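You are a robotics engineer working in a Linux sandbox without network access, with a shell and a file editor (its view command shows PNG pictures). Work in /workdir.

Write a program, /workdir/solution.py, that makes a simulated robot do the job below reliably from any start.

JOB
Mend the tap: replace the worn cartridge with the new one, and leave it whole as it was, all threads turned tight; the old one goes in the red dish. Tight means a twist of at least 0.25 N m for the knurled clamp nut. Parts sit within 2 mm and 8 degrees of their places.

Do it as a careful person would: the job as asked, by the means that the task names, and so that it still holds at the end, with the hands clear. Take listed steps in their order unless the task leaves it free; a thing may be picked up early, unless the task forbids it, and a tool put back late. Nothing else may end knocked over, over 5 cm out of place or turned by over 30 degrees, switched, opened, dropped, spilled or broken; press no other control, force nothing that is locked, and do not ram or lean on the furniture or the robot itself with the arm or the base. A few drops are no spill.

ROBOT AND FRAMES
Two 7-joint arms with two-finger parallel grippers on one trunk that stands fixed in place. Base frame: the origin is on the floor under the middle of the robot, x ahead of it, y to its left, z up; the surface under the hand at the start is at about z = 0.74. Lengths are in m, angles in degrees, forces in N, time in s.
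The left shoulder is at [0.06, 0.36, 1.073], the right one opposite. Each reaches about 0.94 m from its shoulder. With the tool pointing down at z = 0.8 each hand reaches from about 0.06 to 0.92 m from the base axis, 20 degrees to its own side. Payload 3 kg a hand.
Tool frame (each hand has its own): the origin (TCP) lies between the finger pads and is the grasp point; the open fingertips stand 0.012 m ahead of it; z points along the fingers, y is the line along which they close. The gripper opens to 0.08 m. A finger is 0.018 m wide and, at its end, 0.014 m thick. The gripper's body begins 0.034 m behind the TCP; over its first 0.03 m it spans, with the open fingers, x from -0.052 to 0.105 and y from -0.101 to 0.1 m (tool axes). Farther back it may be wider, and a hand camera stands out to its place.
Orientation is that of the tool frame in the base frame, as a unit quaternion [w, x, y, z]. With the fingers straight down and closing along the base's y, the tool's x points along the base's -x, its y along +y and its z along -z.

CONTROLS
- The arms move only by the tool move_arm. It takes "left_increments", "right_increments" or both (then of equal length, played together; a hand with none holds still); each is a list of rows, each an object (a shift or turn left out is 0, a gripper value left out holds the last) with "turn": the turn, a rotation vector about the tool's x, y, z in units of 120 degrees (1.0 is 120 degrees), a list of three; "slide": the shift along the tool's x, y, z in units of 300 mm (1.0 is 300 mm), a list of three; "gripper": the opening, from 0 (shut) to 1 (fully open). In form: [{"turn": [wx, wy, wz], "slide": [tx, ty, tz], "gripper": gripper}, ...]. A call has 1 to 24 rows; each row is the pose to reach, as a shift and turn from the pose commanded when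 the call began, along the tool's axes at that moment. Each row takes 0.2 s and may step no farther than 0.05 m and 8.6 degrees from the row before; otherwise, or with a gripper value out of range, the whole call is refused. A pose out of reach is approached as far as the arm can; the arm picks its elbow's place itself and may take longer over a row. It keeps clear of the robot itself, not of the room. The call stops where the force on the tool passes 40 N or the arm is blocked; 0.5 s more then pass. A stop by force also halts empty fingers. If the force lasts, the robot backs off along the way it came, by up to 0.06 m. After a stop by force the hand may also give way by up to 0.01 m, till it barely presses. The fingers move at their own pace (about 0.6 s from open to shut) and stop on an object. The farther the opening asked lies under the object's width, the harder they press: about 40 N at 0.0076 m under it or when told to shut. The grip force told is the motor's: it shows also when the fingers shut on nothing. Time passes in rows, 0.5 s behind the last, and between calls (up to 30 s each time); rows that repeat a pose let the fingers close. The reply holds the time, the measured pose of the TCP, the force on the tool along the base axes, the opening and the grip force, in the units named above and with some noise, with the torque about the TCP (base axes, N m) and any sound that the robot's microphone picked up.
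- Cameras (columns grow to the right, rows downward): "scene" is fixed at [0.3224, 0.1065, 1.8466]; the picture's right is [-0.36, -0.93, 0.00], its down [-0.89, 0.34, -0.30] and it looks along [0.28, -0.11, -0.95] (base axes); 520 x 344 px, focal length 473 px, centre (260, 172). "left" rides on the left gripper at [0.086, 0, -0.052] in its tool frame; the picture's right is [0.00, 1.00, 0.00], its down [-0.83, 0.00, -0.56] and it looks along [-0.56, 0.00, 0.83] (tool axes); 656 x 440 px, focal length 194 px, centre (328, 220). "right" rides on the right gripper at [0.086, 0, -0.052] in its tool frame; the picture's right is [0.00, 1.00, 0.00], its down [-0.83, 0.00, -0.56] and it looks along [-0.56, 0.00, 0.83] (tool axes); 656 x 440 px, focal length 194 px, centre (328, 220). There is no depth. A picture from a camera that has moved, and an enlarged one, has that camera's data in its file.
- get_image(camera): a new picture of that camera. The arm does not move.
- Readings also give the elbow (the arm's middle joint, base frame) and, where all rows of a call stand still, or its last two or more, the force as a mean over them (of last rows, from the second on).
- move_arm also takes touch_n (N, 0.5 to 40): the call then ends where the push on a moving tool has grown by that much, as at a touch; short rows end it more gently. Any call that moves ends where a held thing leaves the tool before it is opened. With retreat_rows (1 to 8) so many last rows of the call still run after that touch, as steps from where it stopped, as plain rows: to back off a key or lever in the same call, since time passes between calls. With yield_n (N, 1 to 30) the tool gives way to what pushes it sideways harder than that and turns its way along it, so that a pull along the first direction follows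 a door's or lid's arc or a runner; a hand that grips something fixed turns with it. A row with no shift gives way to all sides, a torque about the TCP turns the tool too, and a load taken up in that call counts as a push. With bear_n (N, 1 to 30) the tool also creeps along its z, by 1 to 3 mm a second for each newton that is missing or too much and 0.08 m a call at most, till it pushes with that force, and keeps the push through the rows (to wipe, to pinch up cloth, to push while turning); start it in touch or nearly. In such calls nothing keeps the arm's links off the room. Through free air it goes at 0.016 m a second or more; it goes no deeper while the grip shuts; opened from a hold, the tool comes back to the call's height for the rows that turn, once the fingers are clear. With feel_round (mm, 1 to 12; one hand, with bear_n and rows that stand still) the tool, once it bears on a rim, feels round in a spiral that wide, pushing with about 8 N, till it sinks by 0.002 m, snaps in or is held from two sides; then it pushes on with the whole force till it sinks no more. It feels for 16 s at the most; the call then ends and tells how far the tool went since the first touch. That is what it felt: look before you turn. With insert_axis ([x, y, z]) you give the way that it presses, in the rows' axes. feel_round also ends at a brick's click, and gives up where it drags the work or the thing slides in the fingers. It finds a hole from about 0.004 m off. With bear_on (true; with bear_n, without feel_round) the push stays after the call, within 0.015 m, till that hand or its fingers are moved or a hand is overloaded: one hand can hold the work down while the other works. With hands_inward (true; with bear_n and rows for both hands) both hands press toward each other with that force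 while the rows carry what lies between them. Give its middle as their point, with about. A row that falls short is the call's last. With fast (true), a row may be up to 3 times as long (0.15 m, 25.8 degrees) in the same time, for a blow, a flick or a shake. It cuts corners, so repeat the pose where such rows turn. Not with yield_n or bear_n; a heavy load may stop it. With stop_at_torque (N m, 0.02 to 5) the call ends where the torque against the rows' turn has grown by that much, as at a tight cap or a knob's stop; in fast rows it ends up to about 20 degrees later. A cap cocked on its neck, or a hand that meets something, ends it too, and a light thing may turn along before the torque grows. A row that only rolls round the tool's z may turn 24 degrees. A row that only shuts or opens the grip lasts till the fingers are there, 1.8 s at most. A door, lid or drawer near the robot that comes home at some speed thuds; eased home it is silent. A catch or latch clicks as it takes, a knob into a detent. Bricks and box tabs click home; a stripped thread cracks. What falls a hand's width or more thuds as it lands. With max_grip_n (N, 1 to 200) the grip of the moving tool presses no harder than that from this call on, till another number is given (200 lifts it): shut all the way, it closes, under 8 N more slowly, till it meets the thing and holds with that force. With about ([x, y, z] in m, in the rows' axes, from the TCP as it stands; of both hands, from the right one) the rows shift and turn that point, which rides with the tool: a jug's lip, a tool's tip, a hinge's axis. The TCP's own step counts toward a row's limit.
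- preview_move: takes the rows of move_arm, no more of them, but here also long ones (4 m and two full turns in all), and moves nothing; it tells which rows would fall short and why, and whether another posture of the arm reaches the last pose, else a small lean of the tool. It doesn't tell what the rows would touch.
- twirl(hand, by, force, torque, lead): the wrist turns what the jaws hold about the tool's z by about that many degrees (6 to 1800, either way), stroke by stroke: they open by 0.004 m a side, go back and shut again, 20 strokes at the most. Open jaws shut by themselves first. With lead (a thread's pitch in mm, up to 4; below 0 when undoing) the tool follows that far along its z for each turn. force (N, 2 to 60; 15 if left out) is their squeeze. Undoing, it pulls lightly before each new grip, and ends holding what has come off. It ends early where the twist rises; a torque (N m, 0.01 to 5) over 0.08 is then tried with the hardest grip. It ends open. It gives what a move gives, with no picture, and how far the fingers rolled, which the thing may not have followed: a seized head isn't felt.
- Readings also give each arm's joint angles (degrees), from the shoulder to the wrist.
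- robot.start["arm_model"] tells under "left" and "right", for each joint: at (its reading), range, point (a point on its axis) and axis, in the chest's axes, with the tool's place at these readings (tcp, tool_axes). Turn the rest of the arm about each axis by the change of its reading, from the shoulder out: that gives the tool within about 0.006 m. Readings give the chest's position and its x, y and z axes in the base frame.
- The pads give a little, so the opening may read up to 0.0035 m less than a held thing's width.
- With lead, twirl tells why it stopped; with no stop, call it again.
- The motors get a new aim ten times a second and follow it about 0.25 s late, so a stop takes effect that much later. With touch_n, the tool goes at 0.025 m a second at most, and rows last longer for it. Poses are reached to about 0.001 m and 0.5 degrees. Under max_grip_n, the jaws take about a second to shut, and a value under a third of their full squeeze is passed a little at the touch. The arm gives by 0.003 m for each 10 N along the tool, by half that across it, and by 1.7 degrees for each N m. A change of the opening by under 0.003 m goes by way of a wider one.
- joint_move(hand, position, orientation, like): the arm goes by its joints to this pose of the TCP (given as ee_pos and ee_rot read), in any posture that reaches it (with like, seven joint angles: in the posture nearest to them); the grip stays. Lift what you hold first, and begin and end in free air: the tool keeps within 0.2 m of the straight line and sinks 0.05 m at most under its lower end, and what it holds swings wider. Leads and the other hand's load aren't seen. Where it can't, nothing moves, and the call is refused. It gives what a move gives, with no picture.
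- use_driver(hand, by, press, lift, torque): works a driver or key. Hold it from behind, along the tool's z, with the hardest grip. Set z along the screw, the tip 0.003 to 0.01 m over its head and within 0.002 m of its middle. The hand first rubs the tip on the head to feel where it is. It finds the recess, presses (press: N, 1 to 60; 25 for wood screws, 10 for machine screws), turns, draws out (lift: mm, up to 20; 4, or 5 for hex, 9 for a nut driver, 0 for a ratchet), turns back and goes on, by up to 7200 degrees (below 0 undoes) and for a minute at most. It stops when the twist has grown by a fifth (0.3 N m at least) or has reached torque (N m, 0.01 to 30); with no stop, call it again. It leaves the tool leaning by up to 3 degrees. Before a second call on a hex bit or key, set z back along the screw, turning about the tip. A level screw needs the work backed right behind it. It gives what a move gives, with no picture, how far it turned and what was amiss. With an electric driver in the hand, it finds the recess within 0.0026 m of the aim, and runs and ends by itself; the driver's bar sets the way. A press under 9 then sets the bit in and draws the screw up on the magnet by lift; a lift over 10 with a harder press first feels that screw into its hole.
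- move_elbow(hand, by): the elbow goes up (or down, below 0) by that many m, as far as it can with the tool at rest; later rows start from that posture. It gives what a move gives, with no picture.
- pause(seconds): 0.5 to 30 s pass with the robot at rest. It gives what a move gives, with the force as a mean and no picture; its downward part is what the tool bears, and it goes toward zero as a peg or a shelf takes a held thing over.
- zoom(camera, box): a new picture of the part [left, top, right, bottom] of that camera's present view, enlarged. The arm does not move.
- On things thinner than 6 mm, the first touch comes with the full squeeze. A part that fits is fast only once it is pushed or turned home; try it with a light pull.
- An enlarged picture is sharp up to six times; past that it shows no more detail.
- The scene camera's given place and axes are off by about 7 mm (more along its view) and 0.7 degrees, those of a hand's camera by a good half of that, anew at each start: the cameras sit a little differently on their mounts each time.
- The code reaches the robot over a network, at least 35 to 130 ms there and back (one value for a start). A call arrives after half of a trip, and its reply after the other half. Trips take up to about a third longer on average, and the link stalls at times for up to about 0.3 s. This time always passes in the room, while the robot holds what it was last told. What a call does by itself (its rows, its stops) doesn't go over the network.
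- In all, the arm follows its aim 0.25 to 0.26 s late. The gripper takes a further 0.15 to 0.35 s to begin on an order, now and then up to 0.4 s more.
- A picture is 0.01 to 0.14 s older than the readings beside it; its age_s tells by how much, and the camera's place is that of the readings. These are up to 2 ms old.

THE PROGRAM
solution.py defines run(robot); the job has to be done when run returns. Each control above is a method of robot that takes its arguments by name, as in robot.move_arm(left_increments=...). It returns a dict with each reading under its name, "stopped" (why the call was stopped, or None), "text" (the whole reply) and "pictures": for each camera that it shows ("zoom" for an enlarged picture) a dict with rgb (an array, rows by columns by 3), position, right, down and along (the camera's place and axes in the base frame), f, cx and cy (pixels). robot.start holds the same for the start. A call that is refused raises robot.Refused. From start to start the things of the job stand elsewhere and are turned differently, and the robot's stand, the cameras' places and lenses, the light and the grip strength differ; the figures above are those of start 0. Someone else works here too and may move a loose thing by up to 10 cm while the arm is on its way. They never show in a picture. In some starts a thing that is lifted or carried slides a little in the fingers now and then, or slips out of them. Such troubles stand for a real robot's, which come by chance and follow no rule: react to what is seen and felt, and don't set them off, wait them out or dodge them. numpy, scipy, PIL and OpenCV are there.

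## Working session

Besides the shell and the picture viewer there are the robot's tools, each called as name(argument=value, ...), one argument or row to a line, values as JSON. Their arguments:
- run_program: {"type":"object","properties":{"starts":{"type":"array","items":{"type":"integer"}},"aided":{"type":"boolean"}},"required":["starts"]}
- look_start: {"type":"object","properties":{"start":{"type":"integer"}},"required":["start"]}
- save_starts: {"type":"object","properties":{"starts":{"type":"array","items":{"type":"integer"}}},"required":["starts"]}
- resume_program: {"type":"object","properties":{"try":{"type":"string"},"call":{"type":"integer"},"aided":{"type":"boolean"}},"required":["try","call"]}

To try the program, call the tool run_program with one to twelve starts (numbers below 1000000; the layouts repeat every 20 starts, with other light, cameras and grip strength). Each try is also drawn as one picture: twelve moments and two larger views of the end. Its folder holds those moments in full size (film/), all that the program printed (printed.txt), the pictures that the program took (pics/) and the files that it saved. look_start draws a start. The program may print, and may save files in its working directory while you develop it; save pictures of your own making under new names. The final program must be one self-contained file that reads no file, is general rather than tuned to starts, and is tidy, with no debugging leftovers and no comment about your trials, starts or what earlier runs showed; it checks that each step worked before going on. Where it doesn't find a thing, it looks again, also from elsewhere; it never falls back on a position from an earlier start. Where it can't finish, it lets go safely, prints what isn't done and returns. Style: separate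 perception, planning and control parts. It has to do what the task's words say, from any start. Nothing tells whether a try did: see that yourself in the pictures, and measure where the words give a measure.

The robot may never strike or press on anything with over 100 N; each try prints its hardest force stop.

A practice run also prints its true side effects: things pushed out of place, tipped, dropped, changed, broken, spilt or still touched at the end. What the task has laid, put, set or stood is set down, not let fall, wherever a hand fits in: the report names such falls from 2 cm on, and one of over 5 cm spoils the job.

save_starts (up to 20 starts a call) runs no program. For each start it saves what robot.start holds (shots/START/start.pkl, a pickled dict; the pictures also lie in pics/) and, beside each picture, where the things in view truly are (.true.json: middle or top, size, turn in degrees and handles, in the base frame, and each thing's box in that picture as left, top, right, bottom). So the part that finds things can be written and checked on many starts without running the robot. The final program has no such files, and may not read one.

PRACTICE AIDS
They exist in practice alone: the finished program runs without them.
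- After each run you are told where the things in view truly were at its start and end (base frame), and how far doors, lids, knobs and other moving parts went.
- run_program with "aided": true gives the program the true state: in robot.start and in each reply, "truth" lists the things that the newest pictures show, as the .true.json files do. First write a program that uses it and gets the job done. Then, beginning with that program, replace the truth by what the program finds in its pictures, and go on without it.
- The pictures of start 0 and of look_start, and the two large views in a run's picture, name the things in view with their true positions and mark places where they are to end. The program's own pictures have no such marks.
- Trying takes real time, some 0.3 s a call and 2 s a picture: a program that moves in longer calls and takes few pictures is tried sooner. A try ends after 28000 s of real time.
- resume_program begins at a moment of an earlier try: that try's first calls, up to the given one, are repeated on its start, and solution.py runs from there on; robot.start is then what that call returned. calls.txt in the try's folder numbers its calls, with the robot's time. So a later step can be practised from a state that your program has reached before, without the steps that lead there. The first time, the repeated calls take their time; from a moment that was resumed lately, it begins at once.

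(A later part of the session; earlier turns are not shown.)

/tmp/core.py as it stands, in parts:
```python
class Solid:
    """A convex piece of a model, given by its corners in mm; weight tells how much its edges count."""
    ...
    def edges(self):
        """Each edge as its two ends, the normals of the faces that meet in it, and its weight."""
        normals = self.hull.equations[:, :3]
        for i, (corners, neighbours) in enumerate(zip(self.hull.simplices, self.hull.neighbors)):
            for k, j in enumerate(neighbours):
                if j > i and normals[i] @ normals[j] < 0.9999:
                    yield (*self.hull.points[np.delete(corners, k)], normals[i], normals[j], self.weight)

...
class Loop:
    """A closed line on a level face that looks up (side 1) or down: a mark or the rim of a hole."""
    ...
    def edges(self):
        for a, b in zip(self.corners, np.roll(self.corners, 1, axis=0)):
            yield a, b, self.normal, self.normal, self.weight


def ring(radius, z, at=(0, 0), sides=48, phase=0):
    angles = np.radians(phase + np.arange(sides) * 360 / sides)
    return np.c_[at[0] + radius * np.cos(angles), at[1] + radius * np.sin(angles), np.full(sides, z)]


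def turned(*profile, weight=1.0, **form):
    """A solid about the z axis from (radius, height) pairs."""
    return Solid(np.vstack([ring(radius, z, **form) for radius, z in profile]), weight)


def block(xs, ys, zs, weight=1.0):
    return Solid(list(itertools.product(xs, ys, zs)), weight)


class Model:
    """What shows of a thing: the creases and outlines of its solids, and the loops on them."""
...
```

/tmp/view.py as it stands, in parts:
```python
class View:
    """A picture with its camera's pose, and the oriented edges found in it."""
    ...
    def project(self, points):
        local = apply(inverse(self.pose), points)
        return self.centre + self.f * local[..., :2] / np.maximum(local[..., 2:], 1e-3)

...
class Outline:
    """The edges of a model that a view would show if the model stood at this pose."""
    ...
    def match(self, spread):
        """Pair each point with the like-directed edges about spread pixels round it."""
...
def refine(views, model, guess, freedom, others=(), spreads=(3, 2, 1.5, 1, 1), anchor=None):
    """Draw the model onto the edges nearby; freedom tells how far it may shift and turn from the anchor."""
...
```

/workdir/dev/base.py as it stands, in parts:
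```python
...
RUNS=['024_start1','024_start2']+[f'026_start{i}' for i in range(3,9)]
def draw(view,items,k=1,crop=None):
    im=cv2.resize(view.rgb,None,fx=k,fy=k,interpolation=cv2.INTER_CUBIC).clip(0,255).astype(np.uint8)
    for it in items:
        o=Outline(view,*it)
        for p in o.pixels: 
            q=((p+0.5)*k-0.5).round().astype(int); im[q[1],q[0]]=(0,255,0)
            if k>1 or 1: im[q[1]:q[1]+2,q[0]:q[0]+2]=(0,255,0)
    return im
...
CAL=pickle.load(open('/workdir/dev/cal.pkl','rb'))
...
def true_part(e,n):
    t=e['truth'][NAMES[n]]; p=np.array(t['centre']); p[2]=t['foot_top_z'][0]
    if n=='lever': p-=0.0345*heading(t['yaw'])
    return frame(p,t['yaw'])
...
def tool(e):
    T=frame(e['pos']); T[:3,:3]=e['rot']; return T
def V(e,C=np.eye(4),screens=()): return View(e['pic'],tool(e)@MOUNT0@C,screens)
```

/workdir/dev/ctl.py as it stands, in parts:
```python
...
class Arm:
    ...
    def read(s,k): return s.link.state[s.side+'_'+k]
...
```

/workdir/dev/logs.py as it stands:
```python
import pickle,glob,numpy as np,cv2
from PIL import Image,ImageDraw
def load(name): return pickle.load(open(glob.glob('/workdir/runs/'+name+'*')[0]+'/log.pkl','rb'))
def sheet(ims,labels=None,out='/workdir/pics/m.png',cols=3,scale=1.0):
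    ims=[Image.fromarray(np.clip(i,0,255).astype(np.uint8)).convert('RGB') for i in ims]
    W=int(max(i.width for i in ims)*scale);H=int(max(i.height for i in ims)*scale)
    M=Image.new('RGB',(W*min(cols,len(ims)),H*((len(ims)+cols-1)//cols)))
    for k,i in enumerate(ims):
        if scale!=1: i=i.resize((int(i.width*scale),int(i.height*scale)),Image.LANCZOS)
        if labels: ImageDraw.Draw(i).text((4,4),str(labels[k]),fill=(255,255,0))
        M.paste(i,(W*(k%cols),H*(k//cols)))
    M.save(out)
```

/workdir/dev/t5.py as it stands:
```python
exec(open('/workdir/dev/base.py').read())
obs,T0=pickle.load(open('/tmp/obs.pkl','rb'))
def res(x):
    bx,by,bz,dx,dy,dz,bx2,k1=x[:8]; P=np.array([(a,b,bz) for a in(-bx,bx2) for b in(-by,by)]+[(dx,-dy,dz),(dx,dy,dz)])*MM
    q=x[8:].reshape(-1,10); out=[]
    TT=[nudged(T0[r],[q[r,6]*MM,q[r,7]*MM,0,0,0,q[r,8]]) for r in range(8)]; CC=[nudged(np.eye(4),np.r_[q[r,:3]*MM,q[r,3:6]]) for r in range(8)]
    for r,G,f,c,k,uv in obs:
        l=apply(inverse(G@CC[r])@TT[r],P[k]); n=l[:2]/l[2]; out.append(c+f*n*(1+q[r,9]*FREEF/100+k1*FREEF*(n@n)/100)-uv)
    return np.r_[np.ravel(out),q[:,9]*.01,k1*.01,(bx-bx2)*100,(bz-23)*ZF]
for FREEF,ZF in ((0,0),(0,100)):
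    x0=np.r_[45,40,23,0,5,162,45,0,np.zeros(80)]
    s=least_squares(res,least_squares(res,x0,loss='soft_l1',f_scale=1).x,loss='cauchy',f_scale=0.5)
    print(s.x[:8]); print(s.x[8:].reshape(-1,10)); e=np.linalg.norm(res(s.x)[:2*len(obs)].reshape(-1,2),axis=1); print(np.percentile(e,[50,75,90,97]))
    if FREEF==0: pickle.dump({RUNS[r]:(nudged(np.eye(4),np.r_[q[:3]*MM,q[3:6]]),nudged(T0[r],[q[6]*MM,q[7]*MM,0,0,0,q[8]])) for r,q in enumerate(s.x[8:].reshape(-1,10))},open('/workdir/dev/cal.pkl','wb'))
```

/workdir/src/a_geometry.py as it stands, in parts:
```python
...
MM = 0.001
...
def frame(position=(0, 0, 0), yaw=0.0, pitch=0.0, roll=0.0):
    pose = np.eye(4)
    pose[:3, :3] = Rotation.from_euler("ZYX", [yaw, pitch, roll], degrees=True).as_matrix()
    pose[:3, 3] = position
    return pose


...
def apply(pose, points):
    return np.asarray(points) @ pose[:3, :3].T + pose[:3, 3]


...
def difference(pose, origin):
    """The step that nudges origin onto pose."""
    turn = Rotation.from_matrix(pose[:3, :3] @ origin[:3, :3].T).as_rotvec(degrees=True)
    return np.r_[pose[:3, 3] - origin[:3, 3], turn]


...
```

View /workdir/pics/m.png

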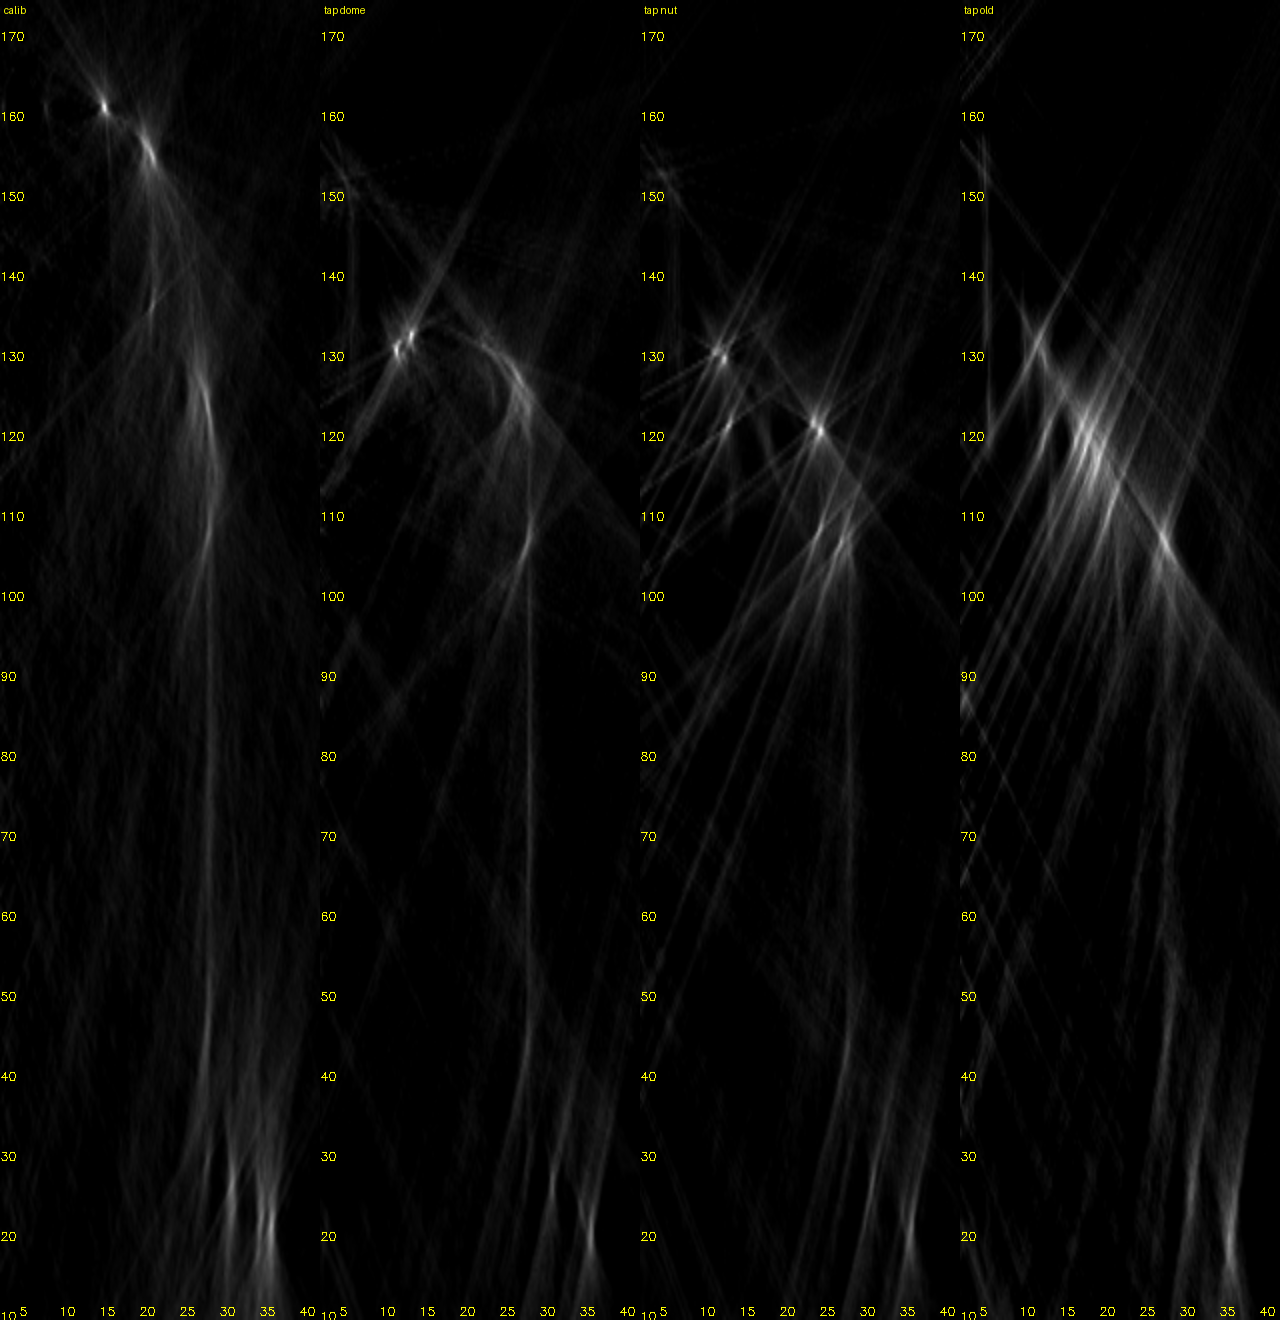

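```bash
cd /workdir; sed -i 's/(bz-23)\*ZF/(bz-22)*ZF/' dev/t5.py; python dev/t5.py | tail -10; cat > dev/pm.py <<'E'
def moved(solid_corners,pose): return apply(pose,np.asarray(solid_corners)*MM)/MM
D0=dict(pt=20,pe=1.5,bz=22,br=4.5,fr=36,fz=22,fr2=31,fz2=27,body=28,sr=11,sz=68,sp=12,sl=118,
 hr=21,hz=21,tr=15,tz=27.2,dot=2.5,hw=11,hx=90,hp=8,h0=23,ht=7,he=1.5,
 dr=28,dz=17,dr2=26.75,dz2=20.5,dr3=23,dz3=24,dh=13.25,dt=25.3,
 nr=24.5,nz=13,nr2=23.5,nt=14,nh=13,
 cr=17.5,cz=36,cr2=16.5,ct=37,kr=12.4,kz=50,kr2=11.3,kt=51,sw=5,st=73,mw=1.5,m0=13)
def tap_model(d):
    e=d['pe']
    plate=Solid([(x,y,z) for i,z in((0,0),(0,d['pt']-e),(e,d['pt'])) for x in(-65+i,105-i) for y in(-55+i,55-i)])
    bolts=[p for x in(-45,45) for y in(-40,40) for p in[Loop(ring(d['br'],d['bz'],at=(x,y),sides=6,phase=30),weight=4)]]
    spout=Solid(moved(np.vstack([ring(d['sr'],z,sides=24) for z in(15,d['sl'])]),frame([0,0,d['sz']*MM],pitch=90-d['sp'])),.5)
    return Model(plate,*bolts,turned((d['fr'],d['pt']),(d['fr'],d['fz']),(d['fr2'],d['fz2']),weight=.5),turned((d['body'],25),(d['body'],107)),turned((20.5,106),(20.5,117),weight=.5),spout)
def lever_model(d):
    e=d['he']
    c=[(x,y,z) for i,z in((e,-d['ht']),(0,e-d['ht']),(0,-e),(e,0)) for x in(12,d['hx']-i) for y in(i-d['hw'],d['hw']-i)]
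    return Model(turned((d['hr'],0),(d['hr'],d['hz']),(d['tr'],d['tz'])),Solid(moved(c,frame([0,0,d['h0']*MM],pitch=-d['hp'])),.5),*[Loop(ring(d['dot'],d['tz'],at=(0,y),sides=24),weight=3) for y in(-5,5)])
def dome_model(d):
    return Model(turned((d['dr'],0),(d['dr'],d['dz']),(d['dr2'],d['dz2']),(d['dr3'],d['dz3']),(d['dh']+.3,d['dt'])),Loop(ring(d['dh'],d['dt'])))
def nut_model(d):
    return Model(turned((d['nr'],0),(d['nr'],d['nz']),(d['nr2'],d['nt'])),Loop(ring(d['nh'],d['nt'])))
def cart_model(d):
    w=d['mw']
    return Model(turned((d['cr'],0),(d['cr'],d['cz']),(d['cr2'],d['ct'])),turned((d['kr'],d['ct']-1),(d['kr'],d['kz']),(d['kr2'],d['kt'])),block((-d['sw'],d['sw']),(-d['sw'],d['sw']),(d['kt']-1,d['st'])),
      *[Loop([(s*x,y,d['ct']) for x,y in((d['m0'],-w),(d['cr'],-w),(d['cr'],w),(d['m0'],w))],weight=3) for s in(-1,1)])
BUILD=dict(tap=tap_model,lever=lever_model,dome=dome_model,nut=nut_model,old=cart_model,new=cart_model)
SEAT=dict(lever=0.134,dome=0.107,nut=0.108,old=0.080,new=0.080)
def fingers(w):
    h=w*500
    return Model(*[Solid([(x,s*y,z) for x in(-10,10) for y,z in((h-1,13),(h+15,13),(h-1,-12),(h+18,-12))],0) for s in(-1,1)],
      *[Solid([(x,s*y,z) for x in(-12,12) for y,z in((h+2,-10),(h+18,-10),(max(h+8,35),-34),(h+45,-34))],0) for s in(-1,1)],block((-52,34),(-100,100),(-64,-33.5),0))
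E
cat > dev/t8.py <<'E'
exec(open('/workdir/dev/base.py').read()); exec(open('/workdir/dev/pm.py').read())
import os
d=pickle.load(open('dev/dims.pkl','rb')) if os.path.exists('dev/dims.pkl') else D0
M={k:f(d) for k,f in BUILD.items()}; ims=[]
for run,idx in(('026_start5',(3,4,8,12,17,22)),('026_start7',(4,10,11,16,21,26))):
    L=load(run); C,T=CAL[run]
    for i in idx:
        e=L[i]; v=V(e,C,[(fingers(e['width']),tool(e))]); t=e['tag'].split()
        if t[0] in('calib','tap','attap'):
            st=dict(calib='lever dome',lever='lever dome',dome='dome old',nut='nut old',old='old')[t[-1]].split()
            it=[(M['tap'],T)]+[(M[n],T@frame([0,0,SEAT[n]])) for n in st]
            ims.append(draw(v,[(m,p,[o for o in it if o[0] is not m]) for m,p in it]))
        else:
            g=true_part(e,t[1]); s=refine([v],M[t[1]],g,[.001,.001,.0002,0,0,2]); print(e['tag'],s.score,difference(s.pose,g)*[1e3,1e3,1e3,1,1,1]); ims.append(draw(v,[(M[t[1]],s.pose)]))
sheet(ims)
E
python dev/t8.py
```

```text
[ 44.995  39.993  22.     -0.043   5.001 161.097  44.995  -0.   ]
[[ 5.878 -0.174  1.991 -0.048 -0.297  0.203 -0.476 -0.507  0.233 -0.   ]
 [ 0.447 -2.186 -3.079  0.038 -0.2    0.147  0.31   0.019 -0.264  0.   ]
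 [-1.412 -0.733  6.483 -0.194  0.012 -0.155  0.181 -0.318  0.32   0.   ]
 [ 2.446 -0.686  1.993 -0.175 -0.091  0.116 -0.022  0.502 -0.084 -0.   ]
 [ 0.982  1.457 -0.659 -0.072  0.171  0.213 -0.612  0.313  0.174 -0.   ]
 [ 1.04  -0.114 -4.508 -0.075 -0.227  0.094  0.229  0.47  -0.292  0.   ]
 [ 1.317 -0.015 -6.977 -0.358 -0.139 -0.276 -0.183  0.386 -0.558 -0.   ]
 [-5.784  1.193 -8.196 -0.045  0.462  0.043 -0.076 -0.616 -0.286  0.   ]]
[0.411 0.682 1.211 1.697]
held lever low 0.3256720894777357 [-0.151 -0.143  0.121  0.     0.     0.303]
put lever 0.35087942053640786 [-0.422 -0.188 -0.121  0.     0.     0.196]
put dome 0.40661617851584386 [-0.057  0.152 -0.129  0.     0.     0.043]
put nut 0.5041932980658317 [-0.037 -0.019  0.225  0.     0.    -0.126]
put old 0.3444481677348033 [ 0.224  0.193  0.166  0.     0.    -0.185]
```

View /workdir/pics/m.png

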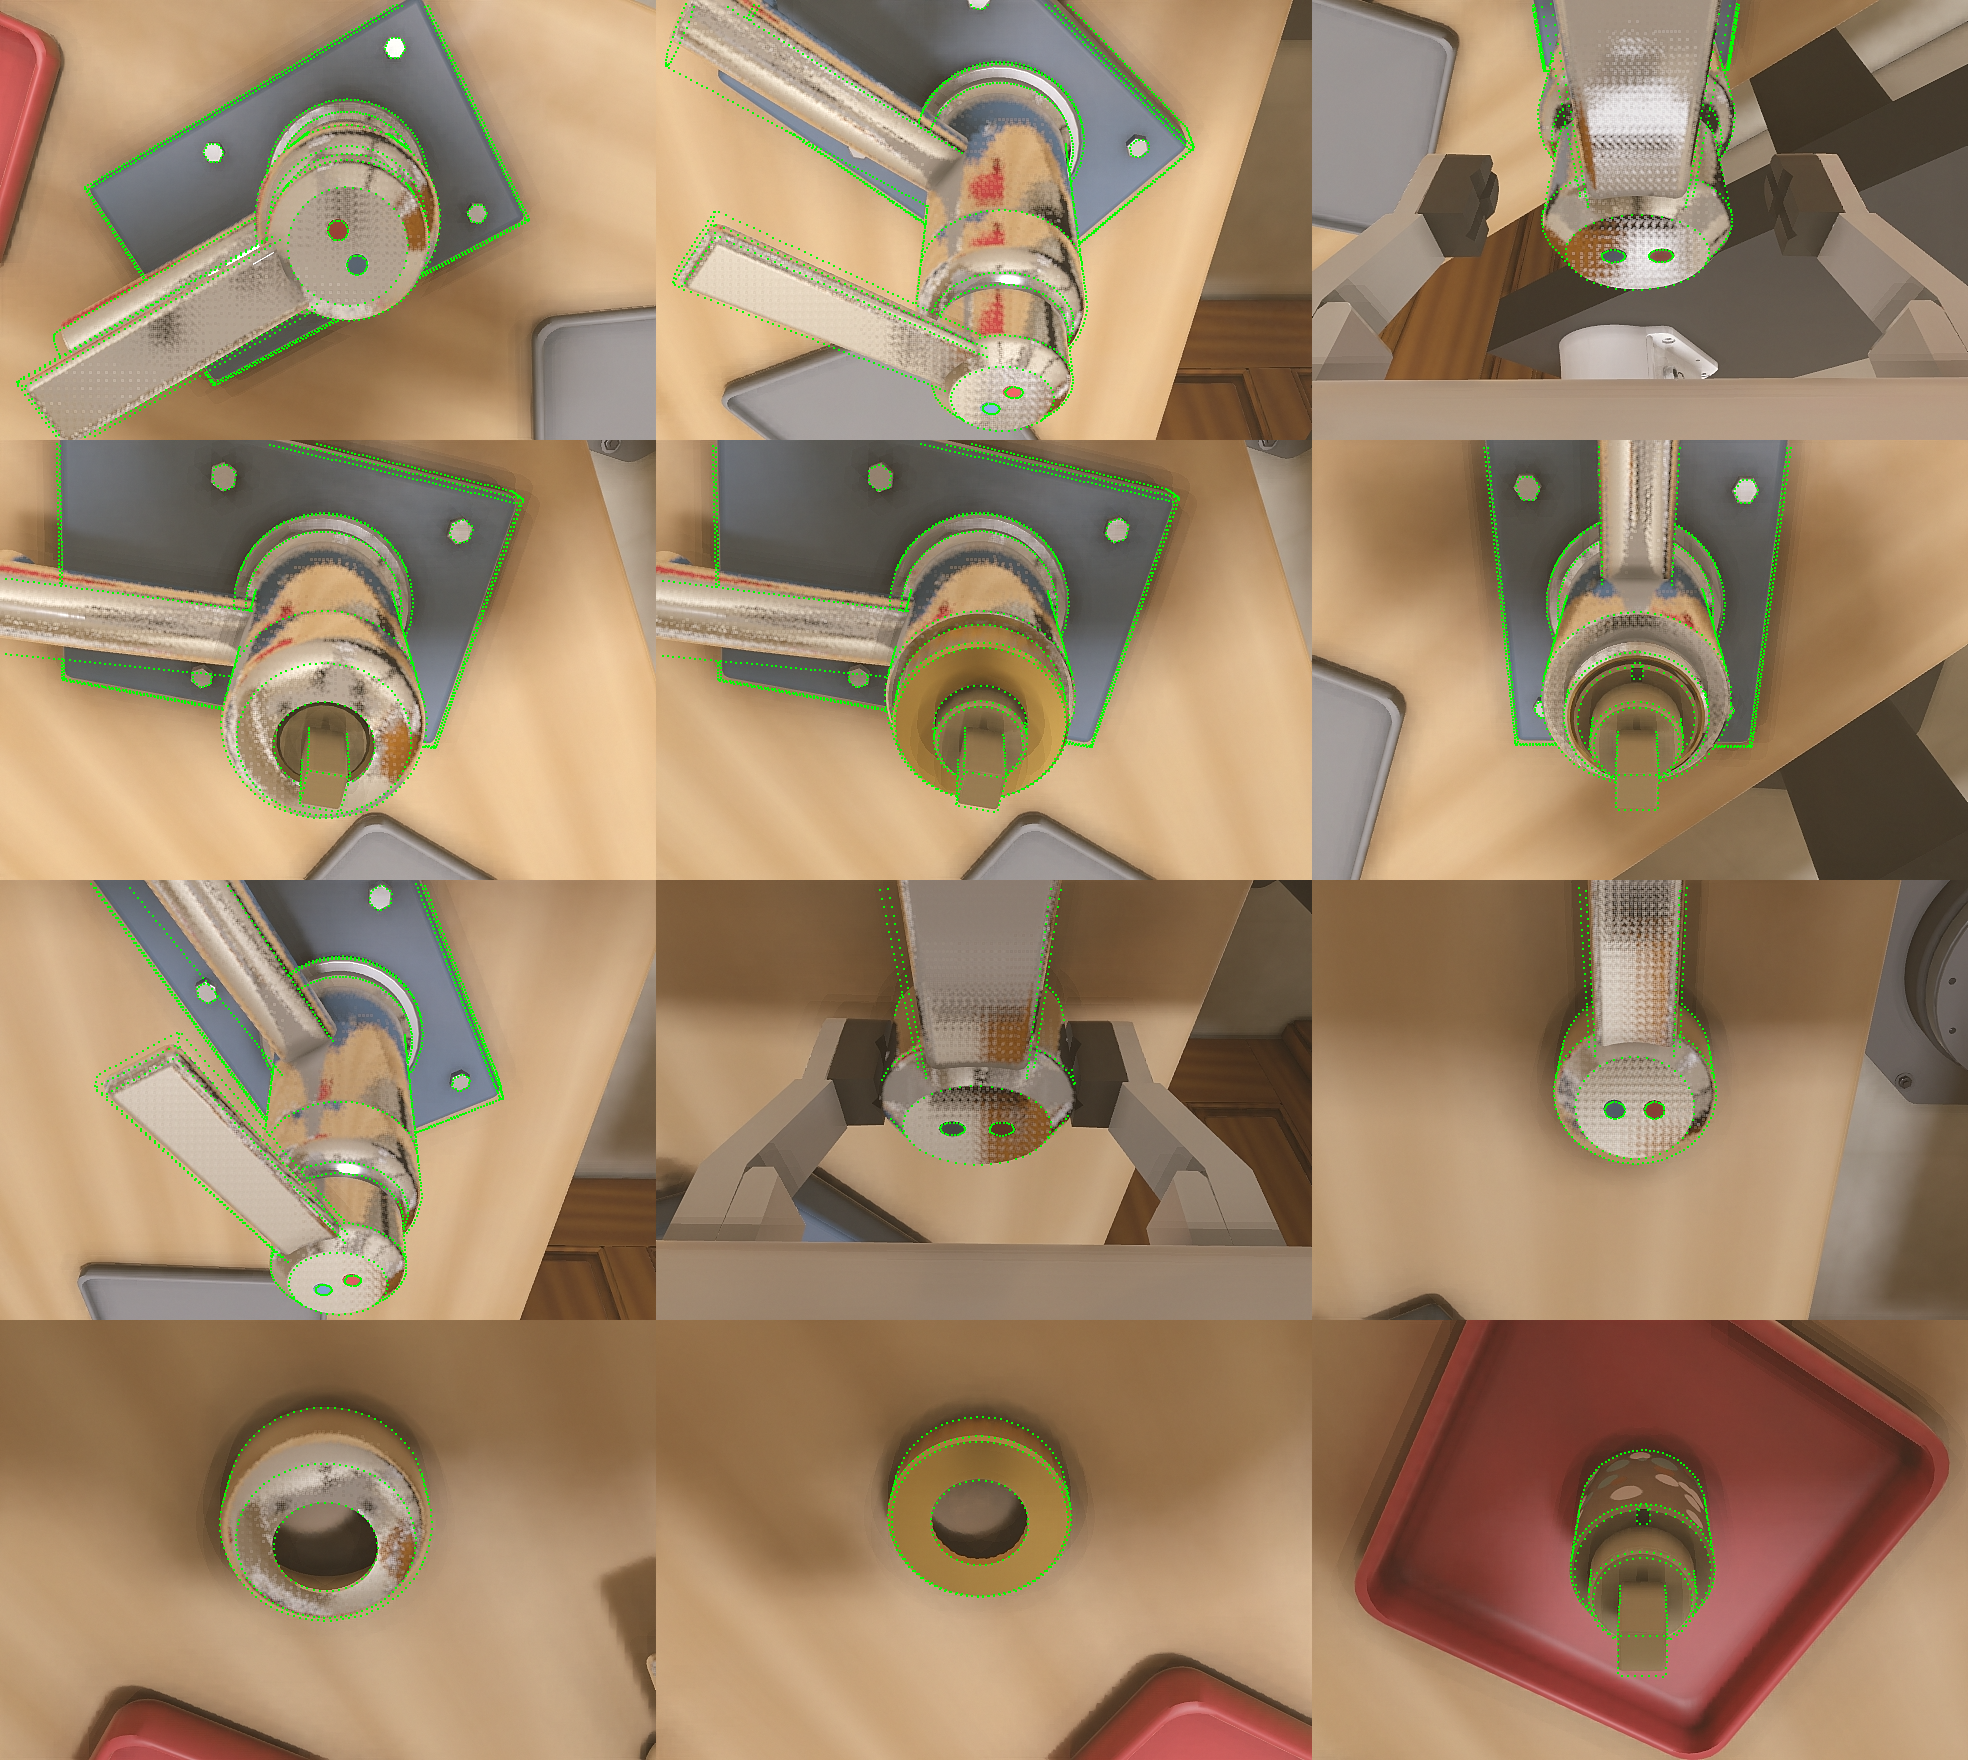

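```bash
cd /workdir; cat > dev/t9.py <<'E'
exec(open('/workdir/dev/base.py').read()); exec(open('/workdir/dev/pm.py').read())
d=dict(D0); d.update(hw=10,sz=60,hx=89)
M={k:f(d) for k,f in BUILD.items()}; data={k:[] for k in('tap','lever','dome','nut','old')}
for run in RUNS[1::2]+RUNS[4:5]:
    L=load(run); C,T=CAL[run]
    for i,e in enumerate(L):
        t=e['tag'].split()
        if e['side']!='right' or t[0]=='overview' or t[0]=='lost' or (t[0]=='held' and e['width']<0.01): continue
        v=V(e,C,[(fingers(e['width']),tool(e))] if t[0] in('held','at') else []); v.edges; v.rgb=None
        if t[0]=='calib':
            lv=T@frame([0,0,.134]); data['tap'].append([v,T,[(M['lever'],lv),(M['dome'],T@frame([0,0,.107]))]]); data['lever'].append([v,lv,[]])
        elif t[0] in('put','hover','at') or e['tag'] in[f'held {n} lifted' for n in BUILD]:
            n=t[1]; g=true_part(e,n); data['old' if n=='new' else n].append([v,g,[]])
View.evidence=lambda s,p,a,k: np.zeros(len(a))
def obj(n,d):
    m=BUILD[n](d); tot=0
    for v,T,oth in data[n]:
        o=Outline(v,m,T,oth); o.match(1.2); tot+=((o.trust*1.2)**2*12-0.25*o.weights).sum()
    return tot
keys=dict(tap='pt pe bz br fr fz fr2 fz2 body sr sz sp sl',lever='hr hz tr tz dot hw hx hp h0 ht he',dome='dr dz dr2 dz2 dr3 dz3 dh dt',nut='nr nz nr2 nt nh',old='cr cz cr2 ct kr kz kr2 kt sw st mw m0')
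for n in keys:
    for step in(1,.5,.25,.12):
        m=BUILD[n](d)
        if n!='tap':
            for it in data[n]: it[1]=refine([it[0]],m,it[1],[.0005,.0005,.00003,0,0,1],spreads=(2,1,1)).pose
        best=obj(n,d)
        for k in keys[n].split():
            for sg in(1,-1):
                ok=False
                for _ in range(6):
                    t=dict(d); t[k]+=sg*step*(2 if k in('sz','sp','sl') else 1)
                    try: o=obj(n,t)
                    except Exception: break
                    if o<=best: break
                    best,d,ok=o,t,True
                if ok: break
    print(n,len(data[n]),{k:round(d[k],2) for k in keys[n].split()},flush=True)
pickle.dump(d,open('dev/dims.pkl','wb'))
E
time python dev/t9.py
```

```text
tap 25 {'pt': 15.02, 'pe': 0.25, 'bz': 21.76, 'br': 4.75, 'fr': 35.62, 'fz': 18.86, 'fr2': 31, 'fz2': 25.5, 'body': 28, 'sr': 8.88, 'sz': 60.5, 'sp': 11.0, 'sl': 119.24}
lever 47 {'hr': 20.88, 'hz': 21.36, 'tr': 15, 'tz': 27.2, 'dot': 2.75, 'hw': 10, 'hx': 89.88, 'hp': 8, 'h0': 22.88, 'ht': 5.26, 'he': 1.5}
dome 24 {'dr': 28, 'dz': 16.24, 'dr2': 26.75, 'dz2': 20.63, 'dr3': 23, 'dz3': 24, 'dh': 13.5, 'dt': 25.93}
nut 22 {'nr': 24.5, 'nz': 12.88, 'nr2': 23.62, 'nt': 14, 'nh': 13.12}
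old 12 {'cr': 17.5, 'cz': 37.87, 'cr2': 16.5, 'ct': 39, 'kr': 12.52, 'kz': 50, 'kr2': 11.43, 'kt': 50.88, 'sw': 4.88, 'st': 72.38, 'mw': 1.5, 'm0': 12.75}
real	1m9.365s
user	1m44.080s
sys	0m0.573s
```

```bash
cd /workdir; cat >> /tmp/core.py <<'E'


def rounded(xs, ys, zs, radius):
    """The corners of a box with rounded edges."""
    ball = np.vstack([ring(np.cos(a), np.sin(a), sides=16) for a in np.radians(np.arange(-90, 91, 22.5))])
    inner = itertools.product(*((low + radius, high - radius) for low, high in (xs, ys, zs)))
    return np.unique(np.vstack([corner + radius * ball for corner in inner]).round(4), axis=0)
E
python - <<'E'
s=open('/workdir/dev/pm.py').read()
s=s.replace("""plate=Solid([(x,y,z) for i,z in((0,0),(0,d['pt']-e),(e,d['pt'])) for x in(-65+i,105-i) for y in(-55+i,55-i)])""","plate=Solid(rounded((-d['px0'],d['px1']),(-d['py'],d['py']),(0,d['pt']),e))")
s=s.replace("""c=[(x,y,z) for i,z in((e,-d['ht']),(0,e-d['ht']),(0,-e),(e,0)) for x in(12,d['hx']-i) for y in(i-d['hw'],d['hw']-i)]""","c=rounded((12,d['hx']),(-d['hw'],d['hw']),(-d['ht'],0),e)")
s=s.replace("(d['fr'],d['pt']),(d['fr'],d['fz'])","(d['fr'],d['pt']-1),(d['fr'],d['fz'])")
s=s.replace("Loop(ring(d['br'],d['bz'],at=(x,y),sides=6,phase=30),weight=4)","turned((d['br'],d['pt']-1),(d['br'],d['bz']),at=(x,y),sides=6,phase=30,weight=3)")
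open('/workdir/dev/pm.py','w').write(s)
s=open('/workdir/dev/t9.py').read()
s=s.replace("d=dict(D0); d.update(hw=10,sz=60,hx=89)","d=pickle.load(open('dev/dims.pkl','rb')); d.update(px0=65,px1=105,py=55,pt=18,pe=4,fz=21,he=2,ht=7,sr=11,bz=22)")
s=s.replace("tap='pt pe","tap='px0 px1 py pt pe").replace("for n in keys:","for n in ('tap','lever'):")
open('/workdir/dev/t9.py','w').write(s)
E
time python dev/t9.py; python dev/t8.py
```

```text
tap 25 {'px0': 64.88, 'px1': 104.88, 'py': 55, 'pt': 18.37, 'pe': 4.5, 'bz': 21.87, 'br': 4.75, 'fr': 35.87, 'fz': 19.5, 'fr2': 31, 'fz2': 25.5, 'body': 28, 'sr': 11.38, 'sz': 58.98, 'sp': 10.52, 'sl': 119.24}
lever 47 {'hr': 20.88, 'hz': 21.36, 'tr': 15, 'tz': 27.2, 'dot': 2.75, 'hw': 10, 'hx': 89.51, 'hp': 8, 'h0': 21.88, 'ht': 4.25, 'he': 2.25}
held lever low 0.45383771483666363 [-0.193  0.228 -0.029  0.     0.    -0.474]
put lever 0.4207845217998634 [-0.414 -0.279 -0.125  0.     0.     0.285]
put dome 0.4425868641898659 [ 0.     0.149 -0.142  0.     0.    -0.02 ]
put nut 0.5231253982268904 [ 0.026  0.074  0.13   0.     0.    -0.07 ]
put old 0.4012747356959971 [-0.07  -0.341  0.034  0.     0.    -0.186]
real	1m8.153s
user	1m53.738s
sys	0m0.517s
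```

View /workdir/pics/m.png

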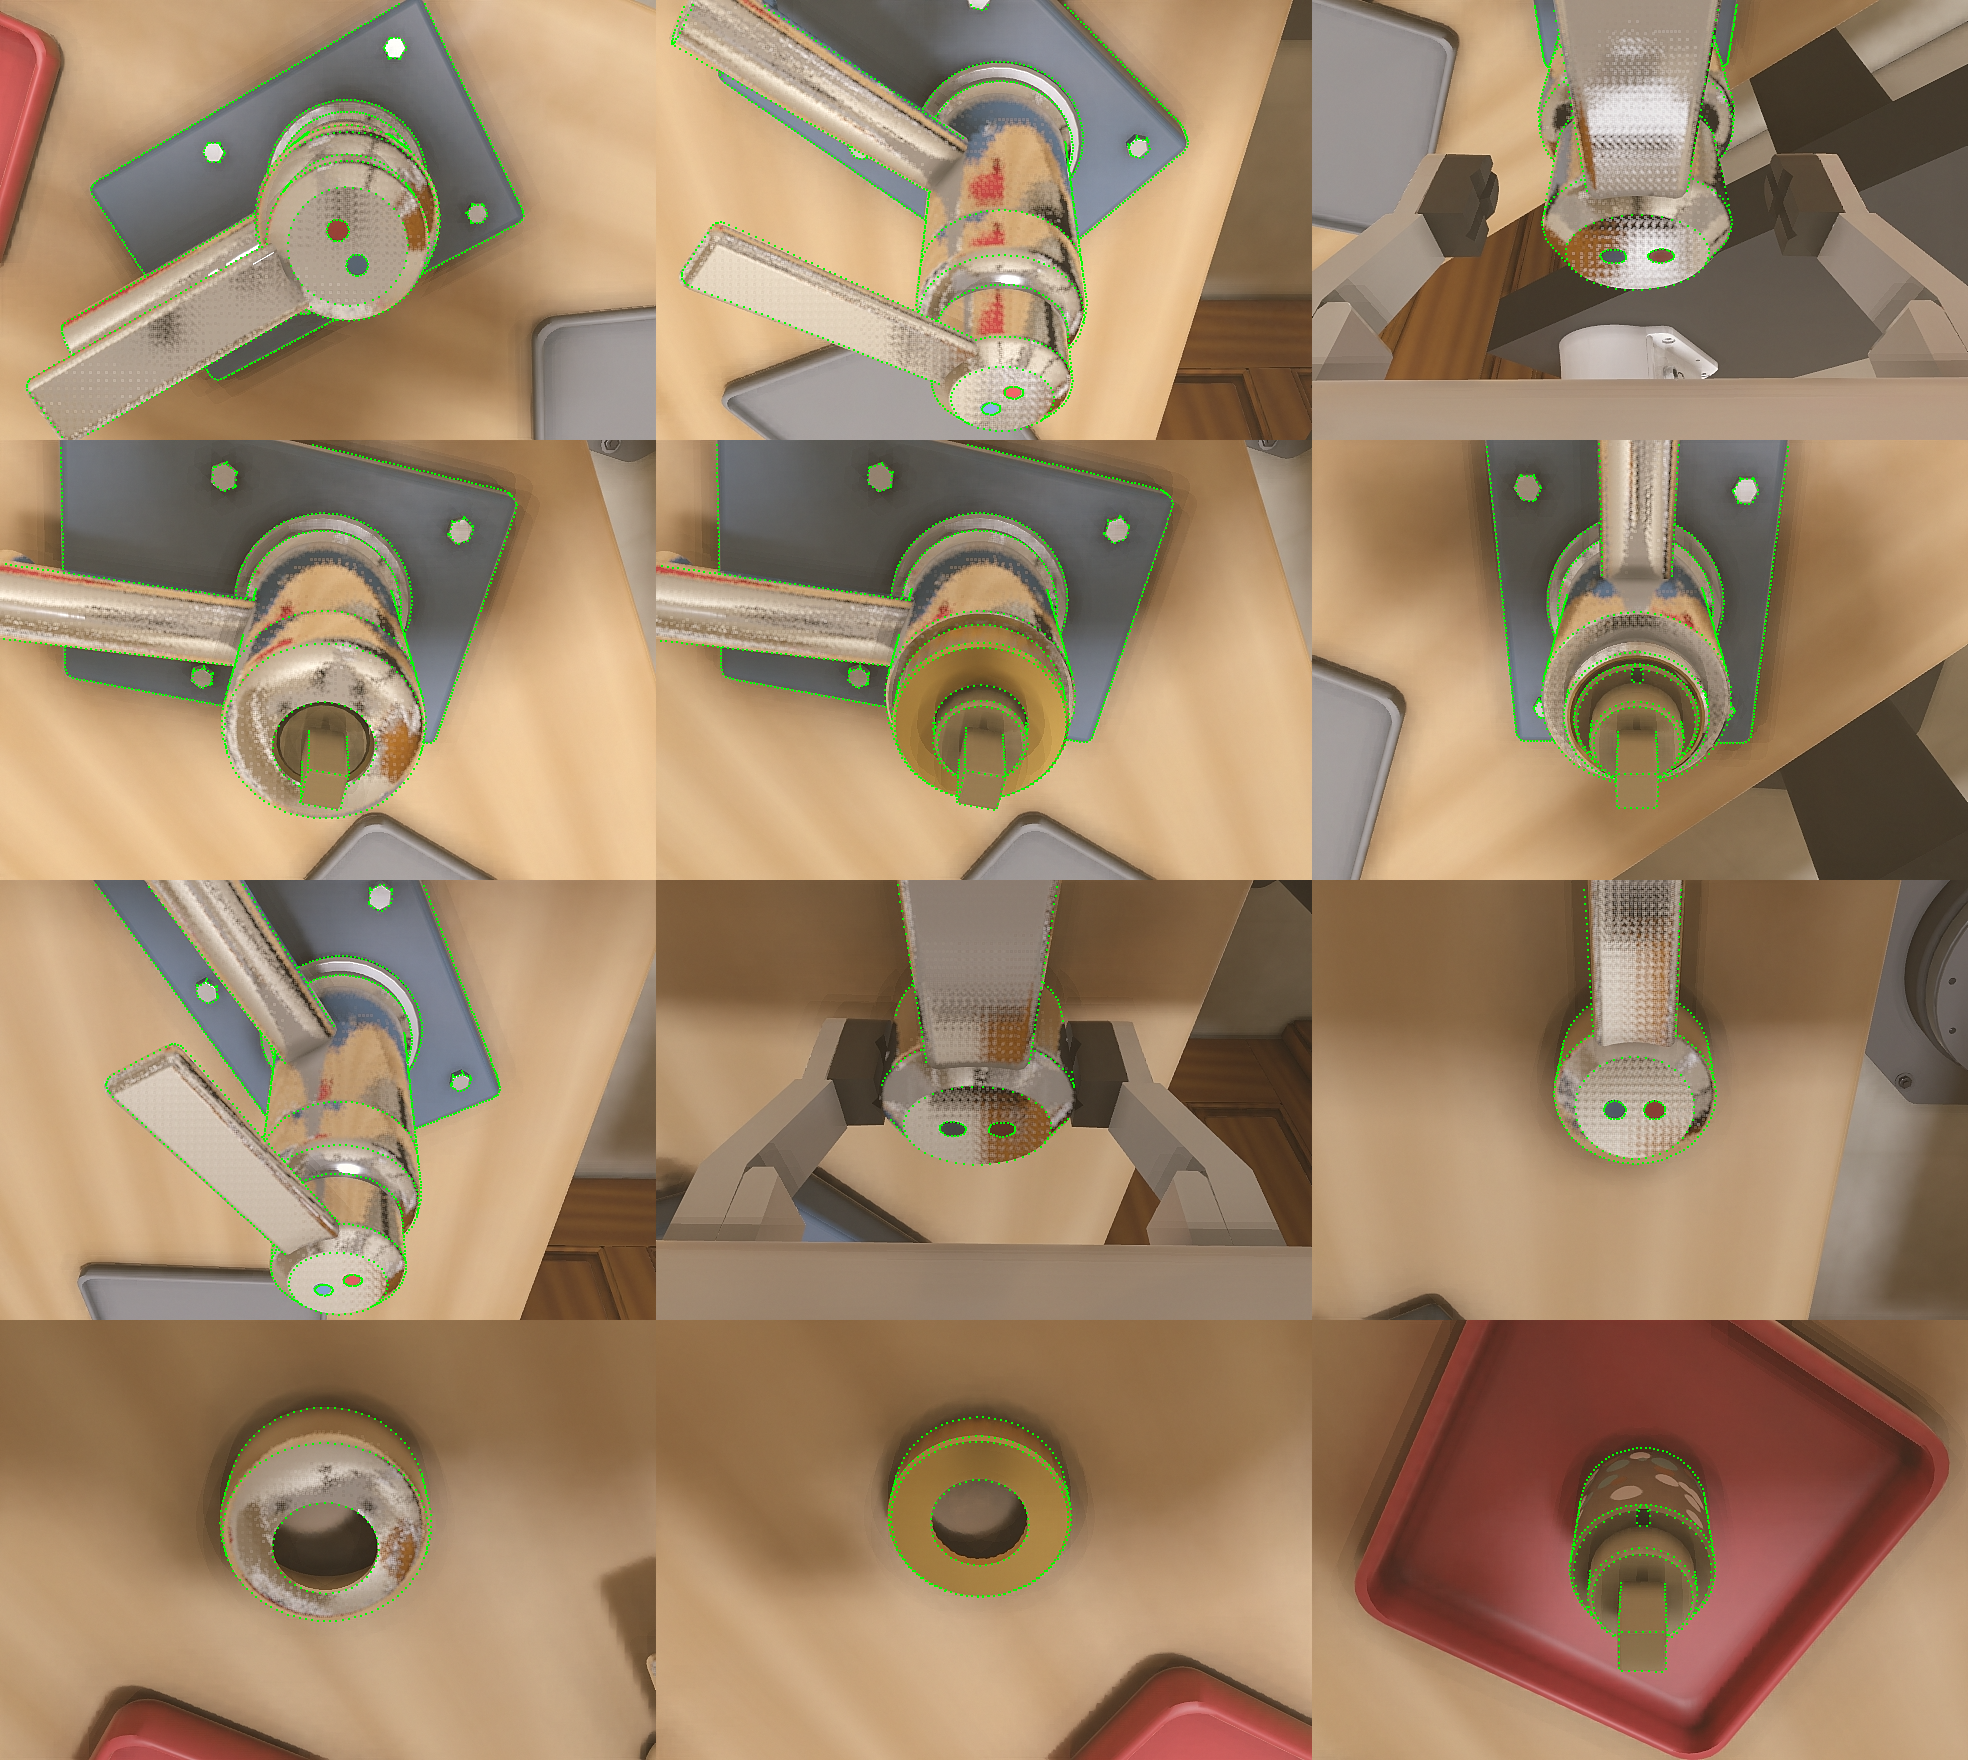

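```bash
cd /workdir; cat > dev/t10.py <<'E'
exec(open('/workdir/dev/base.py').read())
xs=np.arange(1.2,0.25,-0.003); ys=np.arange(0.85,-0.85,-0.003)
X=np.stack(np.broadcast_arrays(xs[:,None],ys[None,:],0.74),-1); ims=[]
for run in RUNS:
    L=load(run)
    for e in L[:2]:
        v=V(e); uv=v.project(X).astype(np.float32); ims.append(cv2.remap(v.rgb,uv[...,0],uv[...,1],cv2.INTER_LINEAR))
sheet(ims,[r for r in RUNS for _ in(0,1)],cols=4,scale=.85)
sheet([np.array(Image.open(f'shots/{s}/pics/000_scene.png').convert('RGB')) for s in range(20)],list(range(20)),out='pics/m2.png',cols=5,scale=.75)
E
python dev/t10.py
```

```text
(no output)
```

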